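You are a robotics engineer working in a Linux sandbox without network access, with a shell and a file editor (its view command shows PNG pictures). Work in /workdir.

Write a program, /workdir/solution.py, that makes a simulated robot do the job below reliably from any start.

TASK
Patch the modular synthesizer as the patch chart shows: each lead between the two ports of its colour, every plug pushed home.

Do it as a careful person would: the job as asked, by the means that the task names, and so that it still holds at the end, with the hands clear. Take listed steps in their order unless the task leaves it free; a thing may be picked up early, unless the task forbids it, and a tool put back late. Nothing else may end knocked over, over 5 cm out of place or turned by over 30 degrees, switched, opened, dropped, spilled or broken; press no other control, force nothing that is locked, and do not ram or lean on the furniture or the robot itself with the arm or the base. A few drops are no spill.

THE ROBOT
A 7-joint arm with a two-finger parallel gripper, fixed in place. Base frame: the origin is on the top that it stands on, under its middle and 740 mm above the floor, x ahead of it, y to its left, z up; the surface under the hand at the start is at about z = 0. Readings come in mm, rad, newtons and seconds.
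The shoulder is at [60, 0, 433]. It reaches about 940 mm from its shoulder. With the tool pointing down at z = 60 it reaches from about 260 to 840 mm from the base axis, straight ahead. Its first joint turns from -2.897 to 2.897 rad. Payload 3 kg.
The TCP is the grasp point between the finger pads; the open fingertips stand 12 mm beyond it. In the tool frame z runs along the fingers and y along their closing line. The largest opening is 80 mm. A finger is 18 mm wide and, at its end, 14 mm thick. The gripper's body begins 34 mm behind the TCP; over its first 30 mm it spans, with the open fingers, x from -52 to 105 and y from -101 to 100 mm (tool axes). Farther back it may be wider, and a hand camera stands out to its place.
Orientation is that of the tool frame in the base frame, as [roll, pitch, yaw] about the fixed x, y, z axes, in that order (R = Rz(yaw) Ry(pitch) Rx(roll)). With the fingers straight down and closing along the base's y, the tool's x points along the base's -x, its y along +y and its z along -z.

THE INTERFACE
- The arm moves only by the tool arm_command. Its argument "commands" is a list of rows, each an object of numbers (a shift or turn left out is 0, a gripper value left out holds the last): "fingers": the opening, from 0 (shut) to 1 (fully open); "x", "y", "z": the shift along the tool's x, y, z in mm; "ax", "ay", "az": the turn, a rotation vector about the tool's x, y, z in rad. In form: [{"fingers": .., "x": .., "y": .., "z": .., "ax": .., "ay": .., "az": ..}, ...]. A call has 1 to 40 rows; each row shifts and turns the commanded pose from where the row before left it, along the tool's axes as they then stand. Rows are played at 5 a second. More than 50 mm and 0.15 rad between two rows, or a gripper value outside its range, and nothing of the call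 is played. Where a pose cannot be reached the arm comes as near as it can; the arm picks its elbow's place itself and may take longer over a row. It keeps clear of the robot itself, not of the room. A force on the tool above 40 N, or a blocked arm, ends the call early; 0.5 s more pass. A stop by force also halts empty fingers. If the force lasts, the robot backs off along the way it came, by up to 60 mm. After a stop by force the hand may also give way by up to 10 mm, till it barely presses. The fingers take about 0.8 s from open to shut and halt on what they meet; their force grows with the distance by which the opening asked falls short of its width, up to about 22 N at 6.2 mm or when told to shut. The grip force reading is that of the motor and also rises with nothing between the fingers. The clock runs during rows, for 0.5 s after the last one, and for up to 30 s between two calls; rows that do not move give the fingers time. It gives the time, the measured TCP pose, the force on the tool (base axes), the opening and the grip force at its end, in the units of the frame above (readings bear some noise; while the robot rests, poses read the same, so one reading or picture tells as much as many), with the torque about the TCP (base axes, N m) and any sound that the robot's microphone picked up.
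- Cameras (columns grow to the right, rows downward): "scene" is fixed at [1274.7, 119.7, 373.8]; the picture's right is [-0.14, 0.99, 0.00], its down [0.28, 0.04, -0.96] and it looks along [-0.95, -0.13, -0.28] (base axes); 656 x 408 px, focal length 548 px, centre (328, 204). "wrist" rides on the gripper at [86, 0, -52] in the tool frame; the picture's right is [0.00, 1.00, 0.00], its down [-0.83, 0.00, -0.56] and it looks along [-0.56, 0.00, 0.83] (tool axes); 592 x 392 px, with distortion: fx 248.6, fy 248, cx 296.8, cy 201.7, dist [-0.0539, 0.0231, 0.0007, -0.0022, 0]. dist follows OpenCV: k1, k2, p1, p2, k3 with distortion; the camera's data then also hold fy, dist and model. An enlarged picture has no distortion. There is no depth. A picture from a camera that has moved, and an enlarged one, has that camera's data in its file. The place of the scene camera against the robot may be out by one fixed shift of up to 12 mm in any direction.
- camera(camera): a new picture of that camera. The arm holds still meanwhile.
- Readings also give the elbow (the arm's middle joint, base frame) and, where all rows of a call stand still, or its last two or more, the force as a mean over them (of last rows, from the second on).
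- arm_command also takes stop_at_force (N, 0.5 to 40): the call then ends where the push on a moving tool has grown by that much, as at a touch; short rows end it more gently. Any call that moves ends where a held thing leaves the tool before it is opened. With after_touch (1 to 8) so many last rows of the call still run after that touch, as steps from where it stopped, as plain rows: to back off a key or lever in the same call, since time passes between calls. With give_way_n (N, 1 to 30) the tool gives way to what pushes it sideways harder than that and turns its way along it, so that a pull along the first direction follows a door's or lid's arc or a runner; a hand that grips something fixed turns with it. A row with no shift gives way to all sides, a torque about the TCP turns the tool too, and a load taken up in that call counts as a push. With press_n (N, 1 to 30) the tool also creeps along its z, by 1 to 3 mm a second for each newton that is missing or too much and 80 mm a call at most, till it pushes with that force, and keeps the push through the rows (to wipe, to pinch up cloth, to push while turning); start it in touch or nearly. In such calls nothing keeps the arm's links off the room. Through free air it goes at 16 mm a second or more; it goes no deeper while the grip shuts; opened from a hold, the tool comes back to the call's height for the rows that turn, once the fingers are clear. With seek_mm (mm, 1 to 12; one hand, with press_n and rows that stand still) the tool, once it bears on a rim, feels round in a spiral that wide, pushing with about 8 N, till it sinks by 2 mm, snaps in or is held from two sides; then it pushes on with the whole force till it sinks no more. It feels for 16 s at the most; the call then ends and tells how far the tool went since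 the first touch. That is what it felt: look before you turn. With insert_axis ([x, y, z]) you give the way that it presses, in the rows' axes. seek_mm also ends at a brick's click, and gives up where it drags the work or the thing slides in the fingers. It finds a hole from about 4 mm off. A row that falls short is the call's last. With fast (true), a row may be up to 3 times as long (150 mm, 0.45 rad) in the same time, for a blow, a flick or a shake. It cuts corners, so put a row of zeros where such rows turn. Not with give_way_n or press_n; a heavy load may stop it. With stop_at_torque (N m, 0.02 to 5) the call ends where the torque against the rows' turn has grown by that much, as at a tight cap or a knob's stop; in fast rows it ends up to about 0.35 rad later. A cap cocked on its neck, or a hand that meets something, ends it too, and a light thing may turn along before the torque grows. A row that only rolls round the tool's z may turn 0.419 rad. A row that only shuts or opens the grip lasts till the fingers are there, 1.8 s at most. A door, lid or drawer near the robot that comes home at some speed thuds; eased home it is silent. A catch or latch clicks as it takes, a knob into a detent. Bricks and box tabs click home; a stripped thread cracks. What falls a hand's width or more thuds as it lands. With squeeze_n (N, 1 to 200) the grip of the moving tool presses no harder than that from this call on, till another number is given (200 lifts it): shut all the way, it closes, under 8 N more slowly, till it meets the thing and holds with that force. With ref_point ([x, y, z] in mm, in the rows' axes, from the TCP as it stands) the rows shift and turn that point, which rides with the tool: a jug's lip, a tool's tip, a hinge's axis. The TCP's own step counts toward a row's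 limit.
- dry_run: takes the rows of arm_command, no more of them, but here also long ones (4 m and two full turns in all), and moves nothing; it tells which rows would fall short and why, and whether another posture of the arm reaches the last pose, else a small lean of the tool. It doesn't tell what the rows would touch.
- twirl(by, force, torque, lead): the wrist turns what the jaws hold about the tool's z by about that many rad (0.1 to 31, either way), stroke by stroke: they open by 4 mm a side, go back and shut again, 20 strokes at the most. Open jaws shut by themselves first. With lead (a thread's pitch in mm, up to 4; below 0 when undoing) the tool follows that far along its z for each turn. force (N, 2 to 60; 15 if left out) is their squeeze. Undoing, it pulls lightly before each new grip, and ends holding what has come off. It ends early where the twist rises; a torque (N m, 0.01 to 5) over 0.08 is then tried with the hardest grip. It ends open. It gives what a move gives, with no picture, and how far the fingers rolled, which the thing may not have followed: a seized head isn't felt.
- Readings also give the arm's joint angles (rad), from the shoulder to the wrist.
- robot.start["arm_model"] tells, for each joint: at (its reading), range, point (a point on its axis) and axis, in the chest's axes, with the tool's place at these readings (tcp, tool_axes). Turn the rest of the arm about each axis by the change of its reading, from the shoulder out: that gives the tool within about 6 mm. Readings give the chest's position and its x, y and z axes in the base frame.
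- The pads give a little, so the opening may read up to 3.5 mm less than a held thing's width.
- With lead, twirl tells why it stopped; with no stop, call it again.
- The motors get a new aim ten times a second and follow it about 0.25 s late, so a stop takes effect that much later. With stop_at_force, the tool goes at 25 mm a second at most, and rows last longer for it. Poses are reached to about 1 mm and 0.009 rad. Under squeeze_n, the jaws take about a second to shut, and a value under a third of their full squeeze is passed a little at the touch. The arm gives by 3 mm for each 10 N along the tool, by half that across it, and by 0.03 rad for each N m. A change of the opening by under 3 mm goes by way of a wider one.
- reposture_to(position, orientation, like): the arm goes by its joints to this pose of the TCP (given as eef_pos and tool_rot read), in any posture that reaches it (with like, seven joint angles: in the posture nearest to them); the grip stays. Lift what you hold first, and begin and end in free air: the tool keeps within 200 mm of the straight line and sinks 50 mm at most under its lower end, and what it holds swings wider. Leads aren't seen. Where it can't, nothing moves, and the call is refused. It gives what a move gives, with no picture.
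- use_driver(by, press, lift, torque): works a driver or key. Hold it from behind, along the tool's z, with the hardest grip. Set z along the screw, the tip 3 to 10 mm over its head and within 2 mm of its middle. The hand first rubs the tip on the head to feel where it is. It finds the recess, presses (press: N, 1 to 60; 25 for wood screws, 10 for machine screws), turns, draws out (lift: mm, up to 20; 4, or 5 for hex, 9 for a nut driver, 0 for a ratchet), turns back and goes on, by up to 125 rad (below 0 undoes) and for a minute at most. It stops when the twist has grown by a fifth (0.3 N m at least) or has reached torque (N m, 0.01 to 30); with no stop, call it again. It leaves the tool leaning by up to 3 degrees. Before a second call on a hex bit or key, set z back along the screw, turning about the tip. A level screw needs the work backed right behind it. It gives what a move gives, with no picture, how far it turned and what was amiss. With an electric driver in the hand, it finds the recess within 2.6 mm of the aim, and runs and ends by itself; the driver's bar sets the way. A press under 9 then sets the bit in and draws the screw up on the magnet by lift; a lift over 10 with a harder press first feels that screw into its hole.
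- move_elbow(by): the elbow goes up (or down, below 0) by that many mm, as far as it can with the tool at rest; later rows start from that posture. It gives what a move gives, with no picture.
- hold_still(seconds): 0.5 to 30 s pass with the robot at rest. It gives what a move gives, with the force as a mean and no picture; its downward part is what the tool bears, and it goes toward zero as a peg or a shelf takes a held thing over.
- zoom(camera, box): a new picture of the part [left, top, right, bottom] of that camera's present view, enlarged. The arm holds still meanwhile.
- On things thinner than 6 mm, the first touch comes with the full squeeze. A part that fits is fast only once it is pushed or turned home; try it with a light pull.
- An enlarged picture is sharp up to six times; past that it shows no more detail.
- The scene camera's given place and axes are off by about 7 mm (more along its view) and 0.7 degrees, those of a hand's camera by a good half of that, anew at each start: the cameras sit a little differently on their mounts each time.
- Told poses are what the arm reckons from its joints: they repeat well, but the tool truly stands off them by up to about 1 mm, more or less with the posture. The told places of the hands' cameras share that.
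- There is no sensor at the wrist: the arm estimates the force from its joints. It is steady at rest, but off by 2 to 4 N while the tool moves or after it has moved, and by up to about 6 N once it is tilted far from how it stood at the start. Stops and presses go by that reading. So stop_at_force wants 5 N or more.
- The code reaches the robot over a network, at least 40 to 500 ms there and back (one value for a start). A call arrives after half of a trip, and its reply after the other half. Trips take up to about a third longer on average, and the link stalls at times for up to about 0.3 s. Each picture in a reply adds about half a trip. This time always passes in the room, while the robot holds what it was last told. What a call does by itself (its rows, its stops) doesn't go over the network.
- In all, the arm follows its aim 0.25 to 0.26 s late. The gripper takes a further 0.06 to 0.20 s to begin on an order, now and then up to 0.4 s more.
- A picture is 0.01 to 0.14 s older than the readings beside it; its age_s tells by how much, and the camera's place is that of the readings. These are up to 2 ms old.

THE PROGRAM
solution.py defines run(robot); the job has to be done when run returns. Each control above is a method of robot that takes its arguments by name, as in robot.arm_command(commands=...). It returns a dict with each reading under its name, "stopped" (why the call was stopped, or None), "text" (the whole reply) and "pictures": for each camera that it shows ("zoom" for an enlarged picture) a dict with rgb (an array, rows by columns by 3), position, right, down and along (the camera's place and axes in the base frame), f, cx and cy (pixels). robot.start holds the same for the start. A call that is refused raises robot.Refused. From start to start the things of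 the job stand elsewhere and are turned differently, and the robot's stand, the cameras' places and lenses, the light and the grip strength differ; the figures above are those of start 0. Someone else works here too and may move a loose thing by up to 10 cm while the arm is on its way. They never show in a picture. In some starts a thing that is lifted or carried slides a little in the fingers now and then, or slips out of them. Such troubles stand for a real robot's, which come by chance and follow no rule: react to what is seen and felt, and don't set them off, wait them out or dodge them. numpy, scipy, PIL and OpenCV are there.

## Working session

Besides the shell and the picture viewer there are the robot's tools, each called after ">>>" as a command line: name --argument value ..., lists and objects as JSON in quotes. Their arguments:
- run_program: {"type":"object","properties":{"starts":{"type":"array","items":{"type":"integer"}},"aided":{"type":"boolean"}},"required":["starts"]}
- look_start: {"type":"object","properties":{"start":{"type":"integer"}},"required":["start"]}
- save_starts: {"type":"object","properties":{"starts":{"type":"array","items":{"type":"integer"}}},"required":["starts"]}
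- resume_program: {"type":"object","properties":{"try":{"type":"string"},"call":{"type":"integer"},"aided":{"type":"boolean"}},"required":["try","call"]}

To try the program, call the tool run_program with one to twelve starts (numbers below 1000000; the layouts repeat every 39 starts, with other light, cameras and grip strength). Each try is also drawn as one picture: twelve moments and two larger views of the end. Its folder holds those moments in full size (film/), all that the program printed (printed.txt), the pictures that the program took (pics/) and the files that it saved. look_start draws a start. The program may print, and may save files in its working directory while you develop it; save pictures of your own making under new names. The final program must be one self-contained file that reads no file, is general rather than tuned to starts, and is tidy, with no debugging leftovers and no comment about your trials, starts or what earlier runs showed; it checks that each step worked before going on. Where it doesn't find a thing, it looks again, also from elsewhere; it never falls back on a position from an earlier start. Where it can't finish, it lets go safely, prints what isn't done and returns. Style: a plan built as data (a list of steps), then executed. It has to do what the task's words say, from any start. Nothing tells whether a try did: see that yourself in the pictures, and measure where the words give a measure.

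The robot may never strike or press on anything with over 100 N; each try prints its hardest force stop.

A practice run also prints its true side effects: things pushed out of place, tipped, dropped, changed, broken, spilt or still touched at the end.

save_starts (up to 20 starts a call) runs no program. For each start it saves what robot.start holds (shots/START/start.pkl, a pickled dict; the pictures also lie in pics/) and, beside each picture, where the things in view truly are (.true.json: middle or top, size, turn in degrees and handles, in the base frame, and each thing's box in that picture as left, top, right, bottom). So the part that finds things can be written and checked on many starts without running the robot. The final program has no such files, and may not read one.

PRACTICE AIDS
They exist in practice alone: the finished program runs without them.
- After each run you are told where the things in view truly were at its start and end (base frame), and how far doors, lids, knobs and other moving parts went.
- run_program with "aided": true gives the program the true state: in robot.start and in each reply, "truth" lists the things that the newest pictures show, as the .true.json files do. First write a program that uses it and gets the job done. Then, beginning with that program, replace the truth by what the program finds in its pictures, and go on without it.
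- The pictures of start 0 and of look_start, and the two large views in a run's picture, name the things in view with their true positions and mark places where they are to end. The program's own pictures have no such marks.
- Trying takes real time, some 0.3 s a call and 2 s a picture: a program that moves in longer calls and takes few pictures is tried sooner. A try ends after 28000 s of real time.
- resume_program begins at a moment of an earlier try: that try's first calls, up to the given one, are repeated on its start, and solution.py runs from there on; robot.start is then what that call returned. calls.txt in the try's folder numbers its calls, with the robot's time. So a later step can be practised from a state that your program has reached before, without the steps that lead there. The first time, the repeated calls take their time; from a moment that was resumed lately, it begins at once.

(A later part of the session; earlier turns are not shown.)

```bash
cd /workdir; head -260 src/f_job.py
```

```text
# ---------------------------------------------------------------- the job

Step = namedtuple("Step", "action arguments")


class Job:
    """What is known of the scene, and the actions that the plan's steps name."""

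    def __init__(self, robot):
        self.arm = Arm(robot)
        self.panel = self.pattern = self.chart = self.gains = None
        self.bench = None      # where the panel first stood, square to the mat and the shelf
        self.biases = [np.zeros(3)]  # by how much the seated plugs seemed to be off their jacks
        self.patch = {}        # colour -> its two ports
        self.filled = {}       # port -> how many pops had been heard when its plug was last known to be home
        self.standing = {}     # port -> how far above home a plug seems to stand that wasn't heard to snap in
        self.cables = {}       # colour -> points on that lead, as far as the last look showed it
        self.whereabouts = {}  # colour -> where its loose plugs are expected
        self.failed = defaultdict(list)  # port -> routes that didn't work
        self.fumbles = Counter()         # colour -> how often its plug wasn't caught, as the lead lies now
        self.shifts = Counter()          # colour -> how often it was to be laid anew; poorer grips will do then
        self.clearings = Counter()       # port -> how often another lead was to be moved off it
        self.pushes = Counter()          # port -> how often its standing plug was pushed without a snap
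        self.inspected = False           # whether all ports were looked at since a lead was last touched

    def jack(self, port):
        return self.panel.place(jack_spot(port))

    def anchors(self, colour):
        return [self.jack(port) for port in self.patch[colour] if port in self.filled]

    def stands_in(self, port):
        return self.standing.get(port, np.inf) < TIP_LENGTH - 4

    @property
    def backwards(self):
        return azimuth(self.panel.axes[:, 1])

    @property
    def table(self):
        return self.panel.at[2] - PANEL_HEIGHT if self.panel else 0.0

    def room(self, but=None):
        cables = [points for colour, points in self.cables.items() if colour != but]
        return Room(self.bench, self.panel, self.chart, self.table + MAT_THICKNESS, self.filled, cables)

    def in_free_air(self, points):
        """Which points lie where a lead can be."""
        gaps = Room(self.bench, self.panel, self.chart, self.table).gaps(points)
        return (gaps > 0.5) & (points[..., 2] < self.panel.at[2] + 170) & (self.chart.local(points)[..., 2] > 8)

    # -- looking

    def look_from(self, poses):
        """A view from each of the poses that is in reach; the arm comes and goes by way of a hub."""
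        arm, views = self.arm, []
        first, last = (pose if pose.at[2] > HUB_HEIGHT else hub_for(pose, tilted=True) for pose in (poses[0], poses[-1]))
        if not arm.prepare([first, poses[0]], [*poses[1:], last], self.room()):
            return [view for pose in poses for view in self.look_from([pose])] if len(poses) > 1 else []
        for pose in poses:
            arm.move(pose, opening=0)
            views.append(arm.look())
        arm.move(last)
        return views

    def look_at_panel(self, *places):
        """Views from these eyes in the panel's frame, each with its swing and pitch towards the back."""
        views = self.look_from([self.arm.looking(self.panel.place(eye), self.backwards + swing, pitch) for eye, swing, pitch in places])
        if len(views) < min(len(places), 3):
            raise Setback("too few views are in reach")
        return views

    def look_over(self, *spots):
        """Each colour's silhouettes in views along a zigzag from the first spot to the last; also takes stock."""
        local = self.panel.local(spots)
        y, height, pitch, nearest = (max(local[0, 1], -150) - 25, 215, 0.3, 330) if local[0, 1] < -60 else (-20, 275, 0.05, 365)
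        xs = np.arange(-400, 400, 10)
        radii = np.linalg.norm(self.panel.place([[[x, y - out, 0] for x in xs] for out in (0, 75, 200)])[..., :2], axis=-1)
        xs = xs[(radii[:2].min(0) > nearest) & (radii.max(0) < 740)]
        low = np.clip(local[:, 0].min() - 70, xs.min(), xs.max() - 150)
        high = np.clip(local[:, 0].max() + 70, low + 150, xs.max())
        xs = np.linspace(low, high, max(int(round((high - low) / 85)) + 1, 3))
        xs = xs[::-1] if self.panel.local(self.arm.pose.at)[0] > xs.mean() else xs
        views = self.look_at_panel(*(((x, y - 75 * (k % 2), height + 15 * (k % 2)), 0, pitch + 0.2 * (k % 2)) for k, x in enumerate(xs)))
        return self.take_stock(views)

    def take_stock(self, views):
        """Note where the panel stands and the cables run, and revise which ports are filled where the views leave no doubt."""
        panel, spots = follow_panel(views, self.panel, self.pattern), [jack_spot(port) for port in PORTS]
        if np.linalg.norm(panel.place(spots) - self.panel.place(spots), axis=1).max() > 1.8:
            trace("MOVED", self.panel.local(panel.at), np.degrees(azimuth(panel.axes[:, 0] @ self.panel.axes)))  #DEV
            self.panel = panel
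        silhouettes = {colour: [Silhouette(view, colour, self.gains) for view in views] for colour in self.patch}
        for colour, ports in self.patch.items():
            self.cables[colour] = find_cable(silhouettes[colour], self.in_free_air)
            rises = [rise_in(silhouettes[colour], self.jack(port)) for port in ports]
            if any(r != np.inf for r in rises) or any(p in self.filled for p in ports): trace("rises", colour, *[r if r is None else round(r, 1) for r in rises])  #DEV
            for port, rise in zip(ports, rises):
                if rise is not None:
                    self.revise(colour, port, rise)
        return silhouettes

    def revise(self, colour, port, rise):
        """A plug snaps as it goes home and pops as it comes out. Without those sounds, it takes two pushes or two looks."""
        known = self.filled.get(port)
        if rise < 1.2 and (known is not None or self.pushes[port] > 1):
            self.filled[port] = self.arm.pops
        elif known is None or known < self.arm.pops:
            if known is not None: trace("UNFILLED", colour, port, rise)  #DEV
            self.standing[port] = rise
            if self.filled.pop(port, None) is not None:
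                self.whereabouts[colour] = self.jack(port)
        elif rise == np.inf:
            trace("DOUBT", colour, port)  #DEV
            self.filled[port] = -1

    def loose_end(self, colour):
        """Where the last look showed the free end of a lead that has one plug in, or the middle of any other."""
        cable, anchors = self.cables[colour], self.anchors(colour)
        if len(cable) < 8:
            return self.whereabouts.get(colour, self.panel.place([0, -130, 0]))
        if len(anchors) == 1:
            return cable[np.argmax(lengths_along(cable, anchors[0] + UP * BODY_LENGTH))]
        return np.median(cable, axis=0)

    # -- survey

    def find_panel(self):
        """Find the panel roughly in the pictures at hand, or else by swivelling the hand; then look at it from above."""
        arm = self.arm
        matches = [match_panel(View(picture)) for picture in arm.robot.start["pictures"].values()]
        arm.move(arm.pose.at_height(max(arm.pose.at[2], HUB_HEIGHT)), opening=0)
        for swing, tilt in ((0, 0), (-0.9, 0.3), (0.9, 0.3), (0, 0.6)):
            if max(score for score, _ in matches) < 0.66:
                pose = Pose(arm.pose.at, hand_axes(azimuth(arm.pose.at) + np.pi + swing, tilt)).at_height(HUB_HEIGHT + 50)
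                arm.move(pose)
                matches.append(match_panel(arm.look()))
        score, panel = max(matches, key=lambda match: match[0])
        trace("match", [m[0] for m in matches], panel and panel.at)  #DEV
        if score < 0.55:
            raise Setback("the synthesizer wasn't found")
        self.bench = self.panel = panel
        views = self.look_from([arm.looking(panel.place([0, -40, 330]), azimuth(panel.at) + np.pi)])
        for score, panel in map(match_panel, views):
            trace("match", score, panel and panel.at)  #DEV
            if score > 0.6:
                self.bench = self.panel = panel
        return views

    def survey(self):
        arm = self.arm
        self.bench = self.panel = self.chart = None
        overhead = self.find_panel()
        ahead = self.look_at_panel(((90, -70, 300), 0.25, 0.65), ((0, -20, 330), 0, 0.75), ((-90, -70, 300), -0.25, 0.65))
        down = self.look_at_panel(((-130, -110, 270), -0.3, 0.15), ((0, -160, 290), 0, 0.15), ((130, -110, 270), 0.3, 0.15), ((0, -60, 290), 0, 0))
        self.panel = align_columns(overhead + down, self.panel)
        for reach in (14, 4):
            self.panel, arm.correction = adjust_panel(overhead + ahead + down, self.panel, arm.correction, reach)
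        self.bench, self.gains, self.pattern = self.panel, white_gains(down, self.panel), panel_print(down, self.panel)
        face, readings = find_chart(ahead, self.panel), []
        for view in ahead:
            with contextlib.suppress(Setback):
                readings.append(read_chart(view, face, self.gains))
        if not readings or any(patch != readings[0][0] for patch, _ in readings):
            raise Setback("the chart couldn't be read")
        self.patch, self.chart = readings[0]
        self.take_stock(down)
        self.whereabouts = {colour: self.loose_end(colour) for colour in self.patch}

    # -- one plug

    def search(self, colour, port):
        """The lead's loose plugs, and the views of them: first where they are expected, then all about the synthesizer."""
        def wanted(points):
            free = [np.linalg.norm(points - anchor - UP * 18, axis=-1) > 22 for anchor in self.anchors(colour)]
            return np.all([self.in_free_air(points), *free], axis=0)

        looked, places = [], [self.panel.place([x, y, 0]) for y in (-130, 0) for x in (0, -170, 170)]
        for _ in range(4):
            looked.append(self.whereabouts[colour])
            silhouettes = self.look_over(looked[-1], self.jack(port))[colour]
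            if port in self.filled or self.stands_in(port):
                return [], silhouettes
            plugs = [self.room().settled(plug) for plug in find_plugs(silhouettes, wanted)]
            self.whereabouts[colour] = np.mean([middle_of(plug) for plug in plugs], axis=0) if plugs else self.loose_end(colour)
            if plugs:
                break
            if distances(looked, self.whereabouts[colour]).min() < 40:
                if len(self.cables[colour]) > 25 and len(looked) > 1:
                    break
                self.whereabouts[colour] = places[np.argmax(distances(places, looked).min(1).clip(0, 120))]
        return plugs, silhouettes

    def pick(self, colour, grip, descent, silhouettes):
        arm, (_, plug, hand, held) = self.arm, grip
        arm.move(*descent[1:-1], opening=OPENING)
        nearest = sorted(silhouettes, key=lambda silhouette: np.linalg.norm(silhouette.view.pose.at - plug.front))[:3]
        closeup = Silhouette(arm.look(), colour, self.gains)
        closer, shares = fit_plug(nearest + [closeup], plug)
        trace("pick", colour, self.panel.local(plug.front), plug.axis @ self.panel.axes, "refit", closer.front - plug.front, shares, "held", held.front)  #DEV
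        # The fingers or the cable may hide much of the plug from so near; then its colour has to show where it was.
        shift = np.linalg.norm(closer.front - plug.front)
        in_place = shift < 2 and (closeup.inset(plug.front - np.outer([4, 10, 16, 22], plug.axis)) > 1).sum() >= 3
        if not (shares[-1] > 0.5 and shift < 8 or in_place):
            raise Setback(f"the {colour} plug isn't where it was seen")
        closer = self.room().settled(closer) if shares[-1] > 0.5 else plug
        hand = Pose(closer.front, axes_from(closer.axis, hand.axes[:, 1])) @ Pose(plug.front, axes_from(plug.axis, hand.axes[:, 1])).inverse() @ hand
        arm.move(before(hand, 28), step=25)
        if not arm.feel(hand, force=12, step=5) and not arm.feel(hand, force=10, step=3) and arm.miss(hand) > 2.5:
            raise Setback(f"something lay in the hand's way to the {colour} plug")
        snapshot(self, "grip")  #DEV
        arm.fingers(0)
        trace("grip", arm.opening, arm.pose.at - hand.at)  #DEV
        if not 8.7 < arm.opening < 12:
            raise Setback(f"the fingers missed the {colour} plug's barrel")

    def check_hold(self, colour):
        if self.arm.opening < 7:
            raise Setback(f"the {colour} plug slipped out of the fingers")

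    def measure(self, colour, nominal, last, pressed):
        """The plug in the tool frame; as it was last, if a lead or the case hides it."""
        self.check_hold(colour)
        seen, score = fit_held(*self.arm.look_between_fingers(nominal.front - nominal.axis * 10), nominal, pressed)
        return seen if score > 0.36 else last

    def insert(self, colour, jack, route, room):
        """Feel for the jack and push the plug in.

        Further tries aim nearer and farther, the way that the camera judges worst.
        """
        arm, nominal, side = self.arm, route.grip.held, route.side
        jack, held = jack + np.median(self.biases, axis=0), nominal
        for attempt, offset in enumerate((-0.4, -0.4, -4.5, 4)):
            held, aim = self.measure(colour, nominal, held, attempt > 0), jack + side * offset
            if held.axis @ nominal.axis < 0.96 or not np.isfinite(room.crowding([hand_over(held, aim - UP * 8, side)])[0]):
                raise Setback(f"the {colour} plug has slid too far in the fingers")
            arm.move(hand_over(held, aim + UP * 7, side), step=12)
            arm.move(hand_over(held, aim + UP * 2.5, side), step=8)
            snapshot(self, "aim")  #DEV
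            sank, snapped = arm.press_down(11, 4.5)
            if sank and not snapped:
                _, snapped = arm.press_down(18, 1)
            self.check_hold(colour)
            off = arm.pose.place(held.front) - jack
            trace("seek", off @ self.panel.axes, snapped, "bias", np.median(self.biases, axis=0) @ self.panel.axes)  #DEV
            if snapped:
                self.biases.append(np.median(self.biases, axis=0) + (off * [1, 1, 0]).clip(-1.5, 1.5))
                return
            stands = arm.pose.carry(self.measure(colour, nominal, held, True))
            off = stands.front - jack
            trace("stands", off @ self.panel.axes, stands.axis)  #DEV
            if sank and -3 < off[2] < 9.5 and np.linalg.norm(off[:2]) < 6 and stands.axis[2] < -0.97:
                return self.push_again(colour, jack, route, off[2])
            arm.move(arm.pose.shifted(UP * max(TIP_LENGTH + 9 - off[2], 9)), step=12)
        raise Setback(f"the {colour} plug didn't find its jack")

    def push_again(self, colour, jack, route, rise):
        """Take a new, unstrained grip of a plug that stands about `rise` above home, and push."""
        arm, nominal = self.arm, route.grip.held
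```

```bash
cd /workdir; tail -n +261 src/f_job.py
```

```text
        arm.fingers(BARREL_RADIUS * 2 + 7)
        arm.move(hand_over(nominal, jack + UP * (max(rise, 3) - TIP_LENGTH), route.side), step=8)
        arm.fingers(0)
        self.check_hold(colour)
        arm.press_down(22, 1)

    def push_home(self, colour, port, silhouettes):
        """Take hold of a plug that stands in its jack, from the side with the most room, and push it."""
        arm, room = self.arm, self.room(but=colour)
        plug = Plug(self.jack(port) + UP * max(self.standing[port], 0), -UP)
        grips = [grip for grip in grips_for(plug, self.cables[colour], room, []) if np.isfinite(grip.cost)]
        for grip in sorted(grips, key=lambda grip: grip.cost + 5 * likeness(grip, self.failed[port]))[:25]:
            cost, descent = min(ways_in(grip.hand, room), key=lambda way: way[0])
            if np.isfinite(cost) and arm.prepare(descent, [], room):
                trace("push_home", "slant %.0f" % np.degrees(np.arctan2(grip.held.axis[0], grip.held.axis[2])), "lean %.0f" % np.degrees(wrapped(azimuth(-grip.hand.axes[:, 2]) - self.backwards)), grip.cost, cost)  #DEV
                self.failed[port].append(Route(grip, level(azimuth(-grip.hand.axes[:, 2])), descent, [], [], []))
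                self.pick(colour, grip, descent, silhouettes)
                self.pushes[port] += 1
                return arm.press_down(22, 1)
        raise Setback(f"the {colour} plug stands where it can't be reached")

    def swing_over(self, path, rest, room):
        """Go to the path's hub with a lead hanging from the fingers; higher up, if the robot finds no way for it."""
        arm, higher = self.arm, HUB_HEIGHT + 80
        if arm.prepare(path, rest, room):
            return True
        if np.isfinite(arm.strain([arm.pose.at_height(higher)], room)):
            arm.move(arm.pose.at_height(higher))
        return arm.prepare([path[0].at_height(higher)] + path, rest, room)

    def put_back(self, route, room, carried):
        """Take a plug that is still in the fingers back to where it lay."""
        arm = self.arm
        arm.fingers(0)
        if arm.opening < 2:
            return
        if carried:
            arm.back_along(route.carry)
        if route.lift and arm.pose.at[2] > ABOVE_LEADS + 30 and not self.swing_over(route.lift[::-1], [], room) and carried:
            return arm.move(*route.carry[:3], route.carry[2].shifted(-UP * 90), step=20)
        arm.back_along([route.grip.hand.shifted(UP * 4)] + (route.lift or route.carry))

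    def bring(self, colour, jack, route, room):
        """Carry the gripped plug to the jack and insert it, or else put it back."""
        arm, carried = self.arm, False
        try:
            if route.lift:
                arm.move(*route.lift, step=30)
                carried = self.swing_over(route.carry + route.leaving[:1], route.leaving[1:], room)
                if not carried:
                    raise Setback("the way to the jack is out of reach")
                arm.move(*route.carry[:2], step=25)
            snapshot(self, "carry")  #DEV
            arm.move(*route.carry[2 if route.lift else 0:], step=18)
            self.insert(colour, jack, route, room)
        except Setback as setback:  #DEV
            trace("TROUBLE", setback)  #DEV
            snapshot(self, "setback")  #DEV
            self.put_back(route, room, carried)  #DEV
            raise  #DEV
        except Setback:
            self.put_back(route, room, carried)
            raise

    def clear_jack(self, colour, port):
        """Move other leads off the jack, backwards and forwards by turns; every third time, let them be."""
        jack = self.jack(port)
        for other, cable in self.cables.items():
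            if other != colour and (distances(cable, [jack + UP * 3, jack + UP * 10]).min(1) < 9).sum() > 1:
                self.clearings[port] += 1
                if self.clearings[port] % 3 and self.shift_cable(other, jack, backwards=self.clearings[port] % 3 == 1 + port.row):
                    raise Setback(f"the {other} lead lay over the jack")

    def fetch(self, colour, port, plugs, silhouettes):
        """Plan a route for one of the loose plugs and follow it into the jack; with no route, lay the lead anew."""
        arm, jack = self.arm, self.jack(port)
        (partner,), room, cable = set(self.patch[colour]) - {port}, self.room(but=colour), self.cables[colour]
        grips = [grip for plug in plugs for grip in grips_for(plug, cable, room, [other for other in plugs if other is not plug])]
        grips = [grip for grip in grips if grip.cost < 12 * (1 + self.shifts[colour]) and self.fumbles[colour] < 2]
        route = Planner(arm.linkage, room, jack, self.jack(partner), partner in self.filled, self.failed[port]).best_route(grips)
        if route is None:
            self.fumbles[colour] = 0
            self.shifts[colour] += 1
            self.shift_cable(colour, self.loose_end(colour))
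            raise Setback(f"no {colour} plug lay where it could be taken")
        self.failed[port].append(route)
        ahead = (route.descent, route.lift) if route.lift else (route.descent + route.carry + route.leaving[:1], route.leaving[1:])
        if not arm.prepare(*ahead, room):
            raise Setback("the way to the plug is out of reach")
        self.fumbles[colour] += 1
        self.pick(colour, route.grip, route.descent, silhouettes)
        self.fumbles[colour] = self.pushes[port] = 0
        self.bring(colour, jack, route, room)
        if route.lift:
            self.whereabouts[colour] = jack + unit((route.carry[2].at - route.side * 55 - jack) * [1, 1, 0]) * 150

    def plug_in(self, colour, port):
        arm, known, self.inspected = self.arm, set(self.filled), False
        plugs, silhouettes = self.search(colour, port)
        if port in self.filled:
            return
        if known - set(self.filled):
            raise Setback("a plug has come out again")
        snaps = arm.snaps
        if self.stands_in(port):
            self.push_home(colour, port, silhouettes)
        else:
            self.clear_jack(colour, port)
            self.fetch(colour, port, plugs, silhouettes)
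        if arm.snaps == snaps:
            self.standing[port] = 2
            raise Setback(f"the {colour} plug went in without a snap")
        arm.lean_down(2, 2, 0, 0, -4)  # the snap may come just short of the stop
        self.filled[port], self.standing[port] = arm.pops, np.inf
        self.failed[port].pop()
        snapshot(self, "in")  #DEV
        self.withdraw()
        snapshot(self, "done")  #DEV

    def shift_cable(self, colour, spot, backwards=False):
        """Pinch a lead near the spot and move it as far as its slack allows; tells whether the hand found a way to it.

        A patched lead goes up and back or else forwards, and any other to the mat in front.
        """
        arm, room = self.arm, self.room(but=colour)
        tops = [anchor + UP * BODY_LENGTH for anchor in self.anchors(colour)]
        x, y, _ = self.panel.local(np.mean(tops or [spot], axis=0))
        patched = [x, y + 70, 110] if backwards else [x, -100, 20]
        wish = self.panel.place(patched if len(tops) == 2 else [np.clip(x * 0.6, -110, 110), -185, -25])
        for path in shifts_for(self.cables[colour], spot, tops, wish, room):
            if arm.prepare(path, [hub_for(path[-1])], room):
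                trace("shift", colour, self.panel.local(path[2].at), self.panel.local(path[-1].at), "swing %.1f" % swing_between(path[2], path[-1]))  #DEV
                arm.move(path[1], opening=OPENING)
                arm.feel(path[2].shifted(-UP), force=8, step=10)
                arm.fingers(0)
                trace("pinch", arm.opening)  #DEV
                if arm.opening > 1:
                    arm.feel(*path[3:], force=7)
                    self.whereabouts[colour] = arm.pose.at
                return True
        return False

    def shed_cable(self, attempt, start, room):
        """Give a cable that has caught on the fingers some slack, and step aside from it: each time another way."""
        arm = self.arm
        pull = arm.pose.at - start.at
        slack = arm.pose.shifted(-pull * min(25 / (np.linalg.norm(pull) + 1e-6), 1))
        away, across = level(azimuth(-slack.axes[:, 2])), slack.axes[:, 1]
        steps = [slack.shifted(by) for by in (UP * 45, away * 45, across * 25 + UP * 15, UP * 15 - across * 25)]
        steps = [step for step in steps if np.isfinite(room.crowding_along([slack, step]))] or [slack]
        arm.feel(slack, steps[attempt % len(steps)], force=8)

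    def withdraw(self):
        """Let go and rise to a hub. A light pull would drag the synthesizer, so the hand feels its way among the leads."""
        arm, room = self.arm, self.room()
        arm.fingers(OPENING - 5)
        for attempt in range(8):
            start = arm.pose
            if self.chart is None or start.at[2] > HUB_HEIGHT - 20:
                return
            cost, way = min(((cost + arm.strain(way, room), way) for cost, way in ways_out(start, room)), key=lambda item: item[0])
            trace("  withdraw", attempt, cost)  #DEV
            way = way if np.isfinite(cost) else [before(start, 20), before(start, 20).shifted(UP * 50)]
            with contextlib.suppress(Setback):
                if start.at[2] >= ABOVE_LEADS - 5 and arm.prepare([way[-1] if np.isfinite(cost) else hub_for(start)] * 2, [], room):
                    return
                if not arm.feel(*way[:3], force=max(6, 2 * attempt - 2)):
                    snapshot(self, "snag")  #DEV
                    self.shed_cable(attempt, start, room)
                elif np.isfinite(cost):
                    arm.move(way[-1], step=35)

    def inspect(self):
        """Look at every port from the front and from above. A plug that a second look leaves in doubt is to be pushed again."""
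        doubted = [port for port, pops in self.filled.items() if pops < 0]
        aside = 25 if doubted else 0
        self.take_stock(self.look_at_panel(*(((x + aside, y, z), swing, pitch) for x, y, z, swing, pitch in (
            (130, -130, 190, 0.3, 0.55), (45, -170, 160, 0, 0.75), (-45, -170, 160, 0, 0.75), (-130, -130, 190, -0.3, 0.55),
            (-60, -50, 270, 0, 0.1), (60, -50, 270, 0, 0.1)))))
        for port in [port for port, pops in self.filled.items() if pops < self.arm.pops]:
            self.filled[port] = -1
            if port in doubted:
                del self.filled[port]
                self.standing[port] = 0
        self.inspected = min(self.filled.values(), default=0) >= 0

    def is_done(self, step):
        if step.action == "plug_in":
            return step.arguments[1] in self.filled
        return self.inspected if step.action == "inspect" else bool(self.patch)


def build_plan(job):
    """A step for each plug: from right to left along the back row, so that no lead blocks a jack behind it.

    Of two jacks in the front row the one farther from the robot comes first, as the hand has to lean out beside it.
    """
    plan = []
    for colour, ports in sorted(job.patch.items(), key=lambda lead: max((port.row, port.column) for port in lead[1]), reverse=True):
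        ports = sorted(ports, key=lambda port: (port.row, port.column if port.row == BACK else np.linalg.norm(job.jack(port))), reverse=True)
        plan += [Step("plug_in", (colour, port)) for port in ports]
    return plan + [Step("inspect", ())]


def execute(job, plan, most_tries):
    """Always go on with the plan's first step that isn't done, or has come undone; gives the steps left undone."""
    tries = Counter()
    while step := next((step for step in plan if not job.is_done(step) and tries[step] < most_tries), None):
        tries[step] += 1
        try:
            checkpoint(job, step)  #DEV
            getattr(job, step.action)(*step.arguments)
        except Setback as setback:
            trace("SETBACK", setback)  #DEV
            snapshot(job, "setback")  #DEV
            print(f"{step.action}: {setback}")
            job.withdraw()
    return [step for step in plan if not job.is_done(step)]


def run(robot):
    job = Job(robot)
    if execute(job, [Step("survey", ())], 4):
        print("Not done: no lead is patched, as the synthesizer or its chart couldn't be made out.")
        return
    left = execute(job, build_plan(job), 12)
    for step in left:
        print("Not done:", step.action, *step.arguments)
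    if not left:
        print("All the leads are patched.")
```

```bash
cd /workdir; cat dev/sum.sh; ls runs | tail -12; dev/sum.sh 031_start88 150 | head -150
```

```text
#!/bin/bash
# compact log: dev/sum.sh RUN_startN [width]
grep -v '  cand\|  move\|^read\|^adjust\|^match\|^follow\|  prepare\|^chart\|  reposture\|^  rise\|  withdraw\|^rises\|^held\|^pick\|^grip\|^  File\|^    \|^Traceback\|^$\|^ \[\|^snap.*\(aim\|done\|grip\)' /workdir/runs/$1/log.txt | python3 -c "
import sys,re
out=''
for l in sys.stdin:
    l=l.strip()
    if l.startswith('STEP'): w=l.split(); out+='\n'+(w[2][0].upper()+w[3] if w[1]=='plug_in' else w[1])+' t%s c%s:'%(w[-3].split('.')[0],w[-1]); continue
    if l.startswith('route s'): w=l.split(); l='s%s l%s c%s h%s'%(w[2],w[6],w[8],l.split()[-1].strip('.]'))
    elif l.startswith('press'):
        m=re.search(r'touch: \[(.*?)\]',l); l='p%s%s%s(%s)'%(l.split()[1],'S' if 'sank' in l else 'F' if 'limit' in l else '-','!' if 'snap' in l else '',m.group(1).split(',')[-1].strip() if m else '')
    elif l.startswith('seek'): l='off'+re.sub(r'(\.\d)\d',r'\1',re.sub(r' +',' ',l[5:l.index(']')+1]))
    elif l.startswith('snap'): l='[s%s]'%l.split()[1]
    else: l='{'+re.sub(r' +',' ',l.replace('; the commanded pose is now the measured one',''))[:170]+'}'
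    out+=' '+l
print(out)" | cut -c1-${2:-700}
029_start58
029_start66
029_start89
030_start89
031_start126
031_start127
031_start128
031_start40
031_start82
031_start87
031_start88
031_start97

survey t0 c0:
P5B t27 c23: s43 l40 c3.7 h28 p11S!(-12.4) off[ 1.8 -0.8 0.6]
P3B t96 c55: s54 l160 c1.3 h28 p11S!(-5.6) off[ 0.4 -0.3 -0.1 ]
O4B t153 c84: s43 l40 c6.6 h28 p11S(-7.1) p18-(-1.6) off[ 1.2 -0.9 4.6] {stands [ 1.21 -0.88 4.89] [-0.02 0.02 -1. ]} p22-(-1.9) {SETBACK the orange p
O4B t269 c128: {push_home slant 36 lean 135 2.714 0.0} p22S!(-2.4)
O5F t306 c148: s54 l150 c6.5 h28 p11S!(-5.3) off[ 0.1 0.3 -0.5]
B2B t358 c173: {MOVED [0.32 1.91 0. ] 0.086} s40 l30 c10.6 h28 p11S!(-13.6) off[ 0.8 -3.1 0.6 ]
B4F t428 c201: s54 l150 c2.0 h28 p11S!(-13.1) off[-0.6 -1.7 -0.4]
Y1B t485 c228: s40 l20 c8.0 h28 p11S(-7.8) p18F(-2.8) off[ 7.7 -7.1 -10.2] {stands [ 7.9 -7.5 -10.55] [ 0.04 0.12 -0.99]} p11F(-6.5) off[-0.6 -4.3 -8.
Y1B t621 c285: {SETBACK the synthesizer doesn't show where it stood} [s23]
Y1B t631 c295: {SETBACK the synthesizer doesn't show where it stood} [s24]
Y1B t640 c305: {SETBACK the synthesizer doesn't show where it stood} [s25]
Y1B t649 c315: {SETBACK the synthesizer doesn't show where it stood} [s26]
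Y1B t658 c325: {SETBACK the synthesizer doesn't show where it stood} [s27] {RuntimeError: dev limit} {real time 1436.608}
```

```bash
cd /workdir; awk '/STEP plug_in yellow/{c++} c==1' runs/031_start88/log.txt | grep -v "  cand" | cut -c1-230 | head -70; ls runs/031_start88 | head -60 | tr '\n' ' '; grep follow runs/031_start88/log.txt | tail -8 | tr '\n' ' '
```

```text
STEP plug_in yellow 1B 485.9 call 228
  prepare 1.136 [1.12 1.15 1.44] 14
  reposture [-1.51 -0.    1.05  2.36  0.76  1.34  0.71] [ 1.08  0.   -1.09 -0.01 -0.    0.    0.  ] None [-0.03 -0.21 -0.1 ]
  move [486. -75. 170.] 4 miss 0.5 F 3 [-0.43  0.44 -0.02  2.3   0.92  1.11  0.4 ] dq 0.01
  move [ 407. -130.  185.] 3 miss 0.8 F 4 [-0.59  0.45 -0.12  2.33  0.8   1.38  0.26] dq 0.01
  move [328. -75. 170.] 3 miss 0.8 F 5 [-0.51  0.22 -0.12  2.71  0.85  1.05  0.18] dq 0.01
  move [328. -75. 350.] 5 miss 0.7 F 4 [-0.54 -0.4  -0.15  2.75  0.58  1.41  0.62] dq 0.01
follow 0.851
  rise [-0.57 -1.66 -0.27] [-0.03 -0.05 -1.  ] [1. 1. 1.]
  rise [ 0.42 -0.77 -1.42] [-0.02 -0.01 -1.  ] [0.92 0.81]
rises orange -0.3 -1.4
  rise [-0.56 -1.43 -0.03] [-0.01 -0.04 -1.  ] [1.   0.96 1.  ]
  rise [-0.69 -1.68 -0.29] [-0.04 -0.07 -1.  ] [1.   1.   0.92]
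rises blue -0.0 -0.3
  rise [-0.23 -0.87 -0.62] [-0.   -0.01 -1.  ] [0.96 1.   1.  ]
  rise [-1.16 -2.69 -0.32] [-0.08 -0.12 -0.99] [0.85 0.96]
rises purple -0.6 -0.3
route slant 40 skew -0 lean 20 cost 8.0 grip 2.4 n 208 via [  41. -169.   74.] [  7. -29.  28.]
  prepare 1.997 [2.13 2.13 2.25] 17
  move [300.  19. 350.] 6 miss 0.7 F 3 [-0.28 -0.35  0.04  2.69  0.39  1.58  0.35] dq 0.01
  move [301. -10.  90.] 6 miss 0.7 F 5 [-0.45  0.46  0.03  2.75  1.19  0.82 -0.07] dq 0.04
pick yellow [-199.12  -75.19  -40.55] [-0.01  1.   -0.01] refit [ 0.24 -0.04  0.28] [1.   0.96 1.   1.  ] held [ 4.15  0.   22.38]
  move [300.   7.  52.] 2 miss 0.6 F 4 [-0.45  0.62  0.08  2.68  1.31  0.78 -0.18] dq 0.00
  move [300.  19.  26.] 6 miss 0.9 F 3 [-0.44  0.72  0.1   2.62  1.37  0.75 -0.23] dq 0.01
grip 9.7 [0.26 0.69 0.54]
  move [300.  19. 350.] 12 miss 1.5 F 5 [-0.3  -0.35  0.06  2.69  0.39  1.59  0.35] dq 0.01
  prepare inf [2.44  inf  inf] 1
  reposture [-1.14  0.27  1.12  2.11 -0.15  1.62 -2.96] [ 0.03 -0.02 -0.03  0.    0.01 -0.   -0.01] None [0.86 0.16 0.2 ]
  move [467. -28. 223.] 7 miss 1.2 F 3 [-0.88  0.5   1.    2.26 -0.75  1.4  -3.22] dq 0.01
  move [413. 144. 114.] 18 miss 5.6 F 15 [-0.4   0.73  0.93  2.47 -1.48  1.28 -3.29] dq 0.02
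  move [413. 144. 114.] 1 miss 0.8 F 16 [-0.41  0.74  0.95  2.48 -1.49  1.28 -3.31] dq 0.02
held [-0.42  0.43  0.94] 1.862 0.566
  move [414. 142.  96.] 2 miss 2.3 F 10 [-0.36  0.79  0.89  2.45 -1.54  1.29 -3.28] dq 0.01
  move [414. 142.  91.] 1 miss 1.0 F 7 [-0.36  0.8   0.88  2.45 -1.55  1.29 -3.27] dq 0.01
snap 17 aim
press 11 4.5 stopped in row 3: it sank and bears again, or is held from two sides; the commanded pose is now the measured one ['the tool went since the first touch: [6.2, -5.7, -7.8]'] 9.9 [2.4, -0.6, -0.6]
press 18 1 stopped in row 3: the force on the tool passed its limit at 40 N (the readings are from after the stop); the commanded pose is now the measured one ['the tool went since the first touch: [0.8, -4.2, -2.8]'] 9.9 [1.1, -3
seek [  7.71  -7.12 -10.29] False bias [ 1.24 -0.76  0.  ]
held [-0.2  -0.31  1.2 ] 0.859 0.406
stands [  7.9   -7.5  -10.55] [ 0.04  0.12 -0.99]
  move [420. 133.  99.] 3 miss 1.3 F 2 [-0.44  0.7   0.87  2.52 -1.66  1.1  -3.25] dq 0.01
held [-0.52  0.22  0.92] 0.43 0.531
  move [414. 142.  96.] 3 miss 0.8 F 3 [-0.34  0.75  0.86  2.45 -1.51  1.25 -3.28] dq 0.00
  move [414. 142.  91.] 1 miss 0.8 F 2 [-0.32  0.77  0.84  2.44 -1.52  1.25 -3.26] dq 0.01
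snap 18 aim
press 11 4.5 stopped in row 3: the force on the tool passed its limit at 40 N (the readings are from after the stop); the commanded pose is now the measured one ['the tool went since the first touch: [-1.3, -4.9, -6.5]'] 9.9 [1.6,
seek [-0.69 -4.38 -8.75] False bias [ 1.24 -0.76  0.  ]
held [-0.62 -0.4   0.86] 1.719 0.38
stands [-0.67 -4.47 -8.66] [ 0.01  0.09 -1.  ]
  move [413. 137.  98.] 3 miss 1.1 F 2 [-0.38  0.7   0.85  2.5  -1.55  1.14 -3.26] dq 0.01
held [-0.5  -1.36  1.06] -0.143 0.556
  move [415. 139.  96.] 2 miss 0.8 F 2 [-0.33  0.73  0.83  2.46 -1.51  1.21 -3.29] dq 0.01
  move [415. 139.  91.] 1 miss 0.7 F 3 [-0.3   0.75  0.82  2.44 -1.52  1.23 -3.27] dq 0.01
snap 19 aim
press 11 4.5 stopped in row 3: the force on the tool passed its limit at 40 N (the readings are from after the stop); the commanded pose is now the measured one [] 9.9 [0.9, 0.3, -1.3]
seek [ 1.7  -4.18 -2.69] False bias [ 1.24 -0.76  0.  ]
held [-2.45 -0.63  0.92] 53.858 0.32
stands [ 1.7  -4.18 -2.69] [-0.    0.01 -1.  ]
  move [416. 139.  98.] 3 miss 0.1 F 4 [-0.32  0.72  0.83  2.46 -1.5   1.2  -3.29] dq 0.01
held [-0.42  0.43  0.92] 1.576 0.57
  move [413. 146.  96.] 1 miss 0.6 F 4 [-0.28  0.73  0.82  2.44 -1.49  1.23 -3.27] dq 0.00
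  move [413. 146.  91.] 1 miss 0.7 F 2 [-0.27  0.75  0.81  2.44 -1.5   1.23 -3.27] dq 0.00
snap 20 aim
press 11 4.5 stopped in row 3: the force on the tool passed its limit at 40 N (the readings are from after the stop); the commanded pose is now the measured one ['the tool went since the first touch: [-3.2, -8.6, -7.2]'] 9.9 [-0.2
seek [-4.62 -3.85 -8.89] False bias [ 1.24 -0.76  0.  ]
held [-0.72 -0.6   1.2 ] 1.146 0.352
stands [-4.62 -3.85 -8.89] [-0.01  0.07 -1.  ]
  move [410. 138.  99.] 3 miss 1.1 F 3 [-0.33  0.68  0.81  2.48 -1.48  1.11 -3.28] dq 0.01
TROUBLE the yellow plug didn't find its jack
snap 21 setback
calls.txt film film.png log.txt pics printed.txt s01_aim.png s02_done.png s03_aim.png s04_done.png s05_aim.png s06_setback.png s07_snag.png s08_snag.png s09_snag.png s10_done.png s11_aim.png s12_done.png s13_aim.png s14_done.png s15_aim.png s16_done.png s17_aim.png s18_aim.png s19_aim.png s20_aim.png s21_setback.png s22_setback.png s23_setback.png s24_setback.png s25_setback.png s26_setback.png s27_setback.png solution.py start.pkl state0000.pkl state0023.pkl state0055.pkl state0084.pkl state0128.pkl state0148.pkl state0173.pkl state0201.pkl state0228.pkl state0285.pkl state0295.pkl state0305.pkl state0315.pkl state0325.pkl follow 0.891 follow 0.9 follow 0.851 follow 0.355 follow 0.353 follow 0.35 follow 0.347 follow 0.353 
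```

```bash
cd /workdir; for s in 82 128 97 40 127; do echo == $s; dev/sum.sh 031_start$s 260 | head -24; done
```

```text
== 82

survey t0 c0:
P5B t26 c23: s43 l40 c3.8 h28 p11S!(-5.8) off[ 1.9 -0.4 0.0]
P3B t93 c55: s54 l160 c1.2 h28 p11S(-8.8) p18S!(-4.3) off[ 0.7 2.0 -0.5]
O4B t155 c85: s43 l40 c7.3 h28 p11S(-7.8) p18S!(-4.6) off[ 0.0 0.4 -0.2 ]
O5F t228 c114: s54 l-170 c4.3 h28 p11S!(-5.9) off[-0.2 0.6 -0.6]
B2B t278 c139: s40 l30 c11.1 h28 p11S!(-4.7) off[ 0.5 -0.2 0.5]
B4F t357 c173: s54 l160 c1.6 h28 p11S!(-4.8) off[0.2 1.5 0.1]
Y1B t413 c200: s40 l20 c10.3 h28 p11S!(-5.7) off[ 0.0 -0.8 -0.5]
Y3F t487 c228: s-72 l-180 c3.3 h28 p11-(-4.5) {TROUBLE the yellow plug slipped out of the fingers} [s16] {SETBACK the yellow plug slipped out of the fingers} [s17]
Y3F t544 c256: s54 l-170 c7.8 h28 p11S!(-6.7) off[-0.1 -0.0 -0.9]
G0B t604 c283: s43 l30 c7.4 h28 p11S!(-5.8) off[-0.0 -0.2 -0.4]
G2F t682 c315: s54 l-170 c4.5 h10 p11S!(-6.1) off[-0.4 1.1 -0.5]
R1F t745 c340: s40 l0 c19.6 h28 p11S(-7.1) p18S(-13.5) off[10.1 -7.7 -4.8] {stands [10.11 -7.71 -4.82] [ 0.13 0.15 -0.98]} p11S(-13.4) p18-(-1.5) off[ 7.4 -5.9 -2.3] {stands [ 7.42 -5.93 -2.33] [ 0.06 0.11 -0.99]} p11S(-10.8) p18S(-5.8) off[11.0 -7.8 -7.4] {st
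R1F t904 c403: {MOVED [ 30.38 -16.71 0. ] -2.522} s-45 l80 c12.8 h28 p11S!(-4.9) off[ 1.3 -0.5 4.9]
R0F t984 c433: s-84 l-180 c6.6 h28 p11S(-10.9) p18S!(-1.4) off[-0.5 1.8 1.4]
inspect t1052 c463: {UNFILLED blue Port(column=4, row=0) inf}
B4F t1065 c477: s48 l170 c4.2 h28 p11S(-2.6) p18S!(-3.8) off[-0.5 -0.6 -0.9]
inspect t1147 c513: {real time 2269.287}
== 128

survey t0 c0:
P5B t35 c24: s43 l30 c3.8 h28 p11S!(-5.4) off[ 1.3 0.2 -1.1]
P3B t108 c54: s54 l160 c1.2 h28 p11S!(-5.7) off[ 0.7 -0.7 -1.2]
O4B t169 c83: s43 l30 c5.2 h28 p11S(-7.8) p18S!(-2.1) off[ 0.2 -1.2 -1.3]
O5F t245 c112: s54 l160 c3.6 h10 {SETBACK the orange plug isn't where it was seen} [s7]
O5F t286 c127: s48 l-160 c6.2 h10 p11S!(-6.2) off[ 0.1 0.1 -0.9]
B2B t362 c152: s43 l0 c5.7 h28 p11S!(-6.1) off[ 0.1 0.2 -1.0]
B4F t440 c182: s54 l170 c4.2 h28 p11S!(-5.7) off[ 0.1 -0.3 -1.2]
Y1B t504 c209: s48 l20 c5.6 h28 {refused [-0.75 -0.14 0.79 2.42 0. 1.7 -0.73] [-1.57 0.43 1.71 2.32 -0.37 1.76 -1.88] it found no way there; nothing moved} {refused [-1.16 0.04 1.29 2.16 -0.2 2.1 -1.56] [-1.77 0.65 1.99 2.25 -0.4 1.91 -2.31] it found no way th
Y3F t587 c243: s-84 l-180 c5.6 h28 p11S!(-5.9) off[ 0.1 -0.4 0.3]
G0B t663 c272: s48 l0 c5.3 h28 p11S!(-5.8) off[-0.1 -0.0 -0.9]
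G2F t748 c304: s40 l-180 c6.7 h28 p11S!(-5.7) off[ 0.2 -0.1 -0.7]
R1F t836 c331: s40 l0 c16.8 h28 p11S(-4.4) p18S(-6.4) off[0.0 2.6 0.6] {stands [0.05 2.66 0.67] [-0.02 0.03 -1. ]} p22S!(-2.4) {STOP stopped in row 4: the force on the tool changed by as much as was asked; the commanded pos [426.9 119.3 109.4] left [ 0.77 38.1
R0F t951 c370: s54 l-180 c6.7 h28 p11S!(-6.3) off[ 0.2 0.2 -0.8]
inspect t1027 c397: {real time 1970.453}
== 97

survey t0 c0:
P5B t29 c23: s43 l40 c3.7 h28 p11S!(-5.9) off[-0.1 -1.1 0.1]
P3B t99 c55: s54 l160 c1.3 h28 p11S!(-6.1) off[-0.4 0.6 1.0]
O4B t156 c84: s43 l30 c5.6 h28 p11S(-8.5) p18S!(-4.1) off[-1.1 -0.4 0.6] {STOP stopped in row 3: the force on the tool changed by as much as was asked; the commanded pos [572.2 141.6 97.8] left [ -4.58 11.91 127.2 ] [-1.1, -2.5, -0.4]} [s6] {STOP stopped in ro
O5F t235 c119: s54 l-170 c4.6 h28 p11S(-7.8) p18S!(-3.9) off[-0.2 2.4 2.6]
B2B t295 c145: s43 l10 c9.7 h28 p11S!(-5.8) off[-0.1 0.2 0.4]
B4F t368 c175: s-84 l-180 c3.9 h28 p11S!(-5.9) off[ 0.2 -0.9 0.3]
Y1B t428 c202: s48 l20 c6.5 h28 p11S!(-6.3) off[ 0.4 -0.5 1.1]
Y3F t495 c230: s54 l150 c1.6 h28 p11S!(-5.4) off[-0.0 0.1 1.1]
G0B t554 c259: s48 l0 c6.4 h28 p11S!(-5.9) off[-0.3 0.3 0.7]
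G2F t634 c291: s-84 l-180 c6.5 h28 p11S(-3.0) p18-(-0.8) off[0.4 1.0 6.5] {stands [0.49 0.51 6.67] [-0.02 -0.07 -1. ]} p22S!(-5.5)
R1F t723 c323: s43 l120 c16.1 h28 p11S!(-4.6) off[0.5 0.2 1.9]
R0F t793 c353: s54 l-180 c2.4 h28 p11S!(-5.6) off[0.2 0.3 0.9]
inspect t854 c380: {real time 1594.823}
== 40

survey t0 c0:
P5B t25 c23: s43 l30 c2.5 h28 p11S!(-14.6) off[-0.2 -2.4 -0.1]
P3B t91 c55: s54 l-180 c20.0 h28 p11S!(-5.9) off[-0.5 -0.2 -0.3]
O4B t151 c82: s43 l30 c9.2 h28 p11S(-9.8) p18S!(-3.1) off[-0.0 -0.7 0.4]
O5F t214 c111: s-84 l-180 c7.4 h28 p11S!(-5.7) off[0.0 1.6 0.9]
B2B t268 c136: s43 l30 c2.7 h28 p11S(-9.9) p18S!(-3.7) off[ 0.5 -1.5 0.1]
B4F t326 c165: s54 l150 c3.0 h28 p11S!(-4.2) off[-0.5 0.9 1.5]
Y1B t387 c192: s43 l20 c3.3 h28 p11S!(-6.1) off[-0.3 -0.1 -0.2]
Y3F t446 c220: s43 l170 c3.0 h28 p11S(-8.9) p18S!(-4.5) off[ 0.3 2.1 -0.2]
G0B t520 c248: s43 l0 c3.7 h28 p11-(-3.5) off[ 3.8 -4.9 9.6] {stands [ 3.87 -4.96 9.69] [-0. -0. -1.]} p11-(-1.5) off[4.0 3.0 9.4] {stands [ 3.92 16.92 23.12] [-0.61 -0.57 -0.55]} p11-(-4.3) off[-2.6 -0.5 6.4 ] {stands [-2.61 -0.57 6.4 ] [ 0. -0.01 -1. ]} {TRO
G0B t665 c307: {route none 0 0} {shift green [ 64.52 -132.03 5.5 ] [ 57.38 -185. -25. ] swing 0.0} {pinch 2.8} {SETBACK no green plug lay where it could be taken} [s22]
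G0B t719 c328: s43 l20 c6.0 h28 {SETBACK the fingers missed the green plug's barrel} [s23]
G0B t778 c350: s48 l0 c10.2 h28 {SETBACK the fingers missed the green plug's barrel} [s24]
G0B t838 c372: {route none 0 0} {shift green [ 66.11 -168.45 -33. ] [ 38.13 -185. -25. ] swing 0.0} {STOP stopped in row 5: the force on the tool changed by as much as was asked; the commanded pos [ 363.8 -262.9 27.1] left [-1.37 0.03 -4.92] [1.1, -0.5, 3.0]} 
G0B t896 c393: s36 l50 c17.7 h28 p11S!(-6.0) off[ 2.4 -1.3 -0.3]
G2F t972 c423: s-72 l-180 c3.9 h28 p11S!(-5.5) off[-0.0 1.3 -0.1]
R0F t1034 c450: s40 l0 c9.6 h28 p11-(-8.9) off[-0.8 -1.1 0.5] {stands [-0.84 -1.11 0.56] [-0.01 0.03 -1. ]} p11S(-5.6) p18-(-1.8) off[-1.2 -0.6 0.3 ] {stands [-1.29 -0.65 0.3 ] [-0.02 0.04 -1. ]} p22S!(-2.4) {STOP stopped in row 6: the force on the tool change
R1F t1171 c504: {MOVED [-0.36 1.67 0. ] -0.377} s-62 l-170 c4.8 h28 p11S!(-6.2) off[-0.3 1.3 2.4 ]
inspect t1225 c529: {real time 2472.078}
== 127

survey t0 c0:
P5B t28 c24: s43 l40 c3.8 h28 p11S!(-5.8) off[-0.1 -1.1 1.0]
P3B t93 c54: s54 l160 c1.6 h28 p11S!(-5.5) off[-0.3 0.9 1.0]
O4B t147 c83: s43 l40 c6.6 h28 p11S(-5.7) p18-(-2.5) off[-0.6 -0.7 3.1] {stands [-0.1 -1.37 3.92] [-0.01 -0.02 -1. ]} p22S!(-3.7) {STOP stopped in row 2: the force on the tool changed by as much as was asked; the commanded pos [569.9 146.7 86.7] left [-13.25 1
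O5F t234 c121: s54 l160 c9.1 h28 p11S!(-13.3) off[-1.0 -1.0 1. ]
B2B t288 c149: s54 l40 c13.8 h28 p11S!(-5.3) off[ 0.1 -0.2 1.7]
B4F t361 c177: s48 l160 c2.8 h28 p11S!(-5.8) off[-0.1 0.7 0.8]
Y1B t418 c206: s43 l20 c7.1 h28 p11S!(-5.8) off[0.1 0.1 0.6]
Y3F t485 c234: s-84 l-180 c3.7 h28 p11S!(-12.6) off[-0.5 -0.2 0.9 ]
G0B t547 c263: s48 l20 c6.7 h28 p11S!(-5.8) off[ 0.2 -0.4 0.9]
G2F t626 c295: s48 l170 c6.1 h28 p11S(-7.3) p18S!(-8.1) off[-0.7 -0.5 -2.4]
R1F t686 c322: s40 l0 c15.1 h28 p11S(-5.8) p18S(-9.7) off[13.4 -3.4 1.3] {stands [13.74 -6.78 1.42] [ 0.12 0.03 -0.99]} p11S(-12.6) p18-(-0.2) off[11.1 -2.8 0.9] {stands [11.19 -3.06 0.44] [ 0.08 0.11 -0.99]} p11S(-8.0) p18-(-4.8) off[ 6.8 -5.5 -3.2] {stands [
R1F t841 c379: {MOVED [ 74.76 -39.06 0. ] 12.471} {UNFILLED yellow Port(column=3, row=0) inf} {UNFILLED blue Port(column=4, row=0) inf} {SETBACK a plug has come out again} [s27]
B4F t863 c391: {route none 0 0} {shift blue [11.88 38.57 89.28] [-23.83 -49.13 15.63] swing -0.8} {pinch 2.8} {SETBACK no blue plug lay where it could be taken} [s28]
B4F t914 c416: {route none 0 0} {shift blue [-24.15 -63.08 71.3 ] [-23.21 -60.61 12.19] swing 0.4} {pinch 3.1} {SETBACK no blue plug lay where it could be taken} [s29]
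B4F t951 c433: s36 l0 c24.4 h28 {SETBACK the fingers missed the blue plug's barrel} [s30] {STOP stopped in row 10: the force on the tool changed by as much as was asked; the commanded po [522.9 -76.7 168. ] left [ 1.39 -0.59 57. ] [1.2, 3.2, -4.2]} [s31] {STOP
B4F t1010 c466: {MOVED [-47.59 -98.23 0. ] 20.933} {UNFILLED blue Port(column=2, row=1) inf} {SETBACK a plug has come out again} [s36]
B2B t1059 c502: {route none 0 0} {SETBACK no blue plug lay where it could be taken} [s37]
B2B t1103 c538: {route none 0 0} {shift blue [-72.04 -23.38 14. ] [ -45.78 -185. -25. ] swing 0.0} {STOP stopped in row 5: the force on the tool changed by as much as was asked; the commanded pos [504.8 -93.3 77.6] left [-1.05 0.18 -8.17] [2.9, 0.8, 2.4]} {pin
B2B t1169 c579: s36 l40 c38.2 h28 {SETBACK the fingers missed the blue plug's barrel} [s39]
B2B t1217 c597: {route none 0 0} {shift blue [-121.58 -43.96 41.42] [ -60.79 -185. -25. ] swing 0.0} {pinch 3.1} {SETBACK no blue plug lay where it could be taken} [s40] {HEARD ['heard: thud, thud']}
B2B t1267 c616: {route none 0 0} {SETBACK no blue plug lay where it could be taken} [s41] {RuntimeError: dev limit} {real time 2825.997}
```

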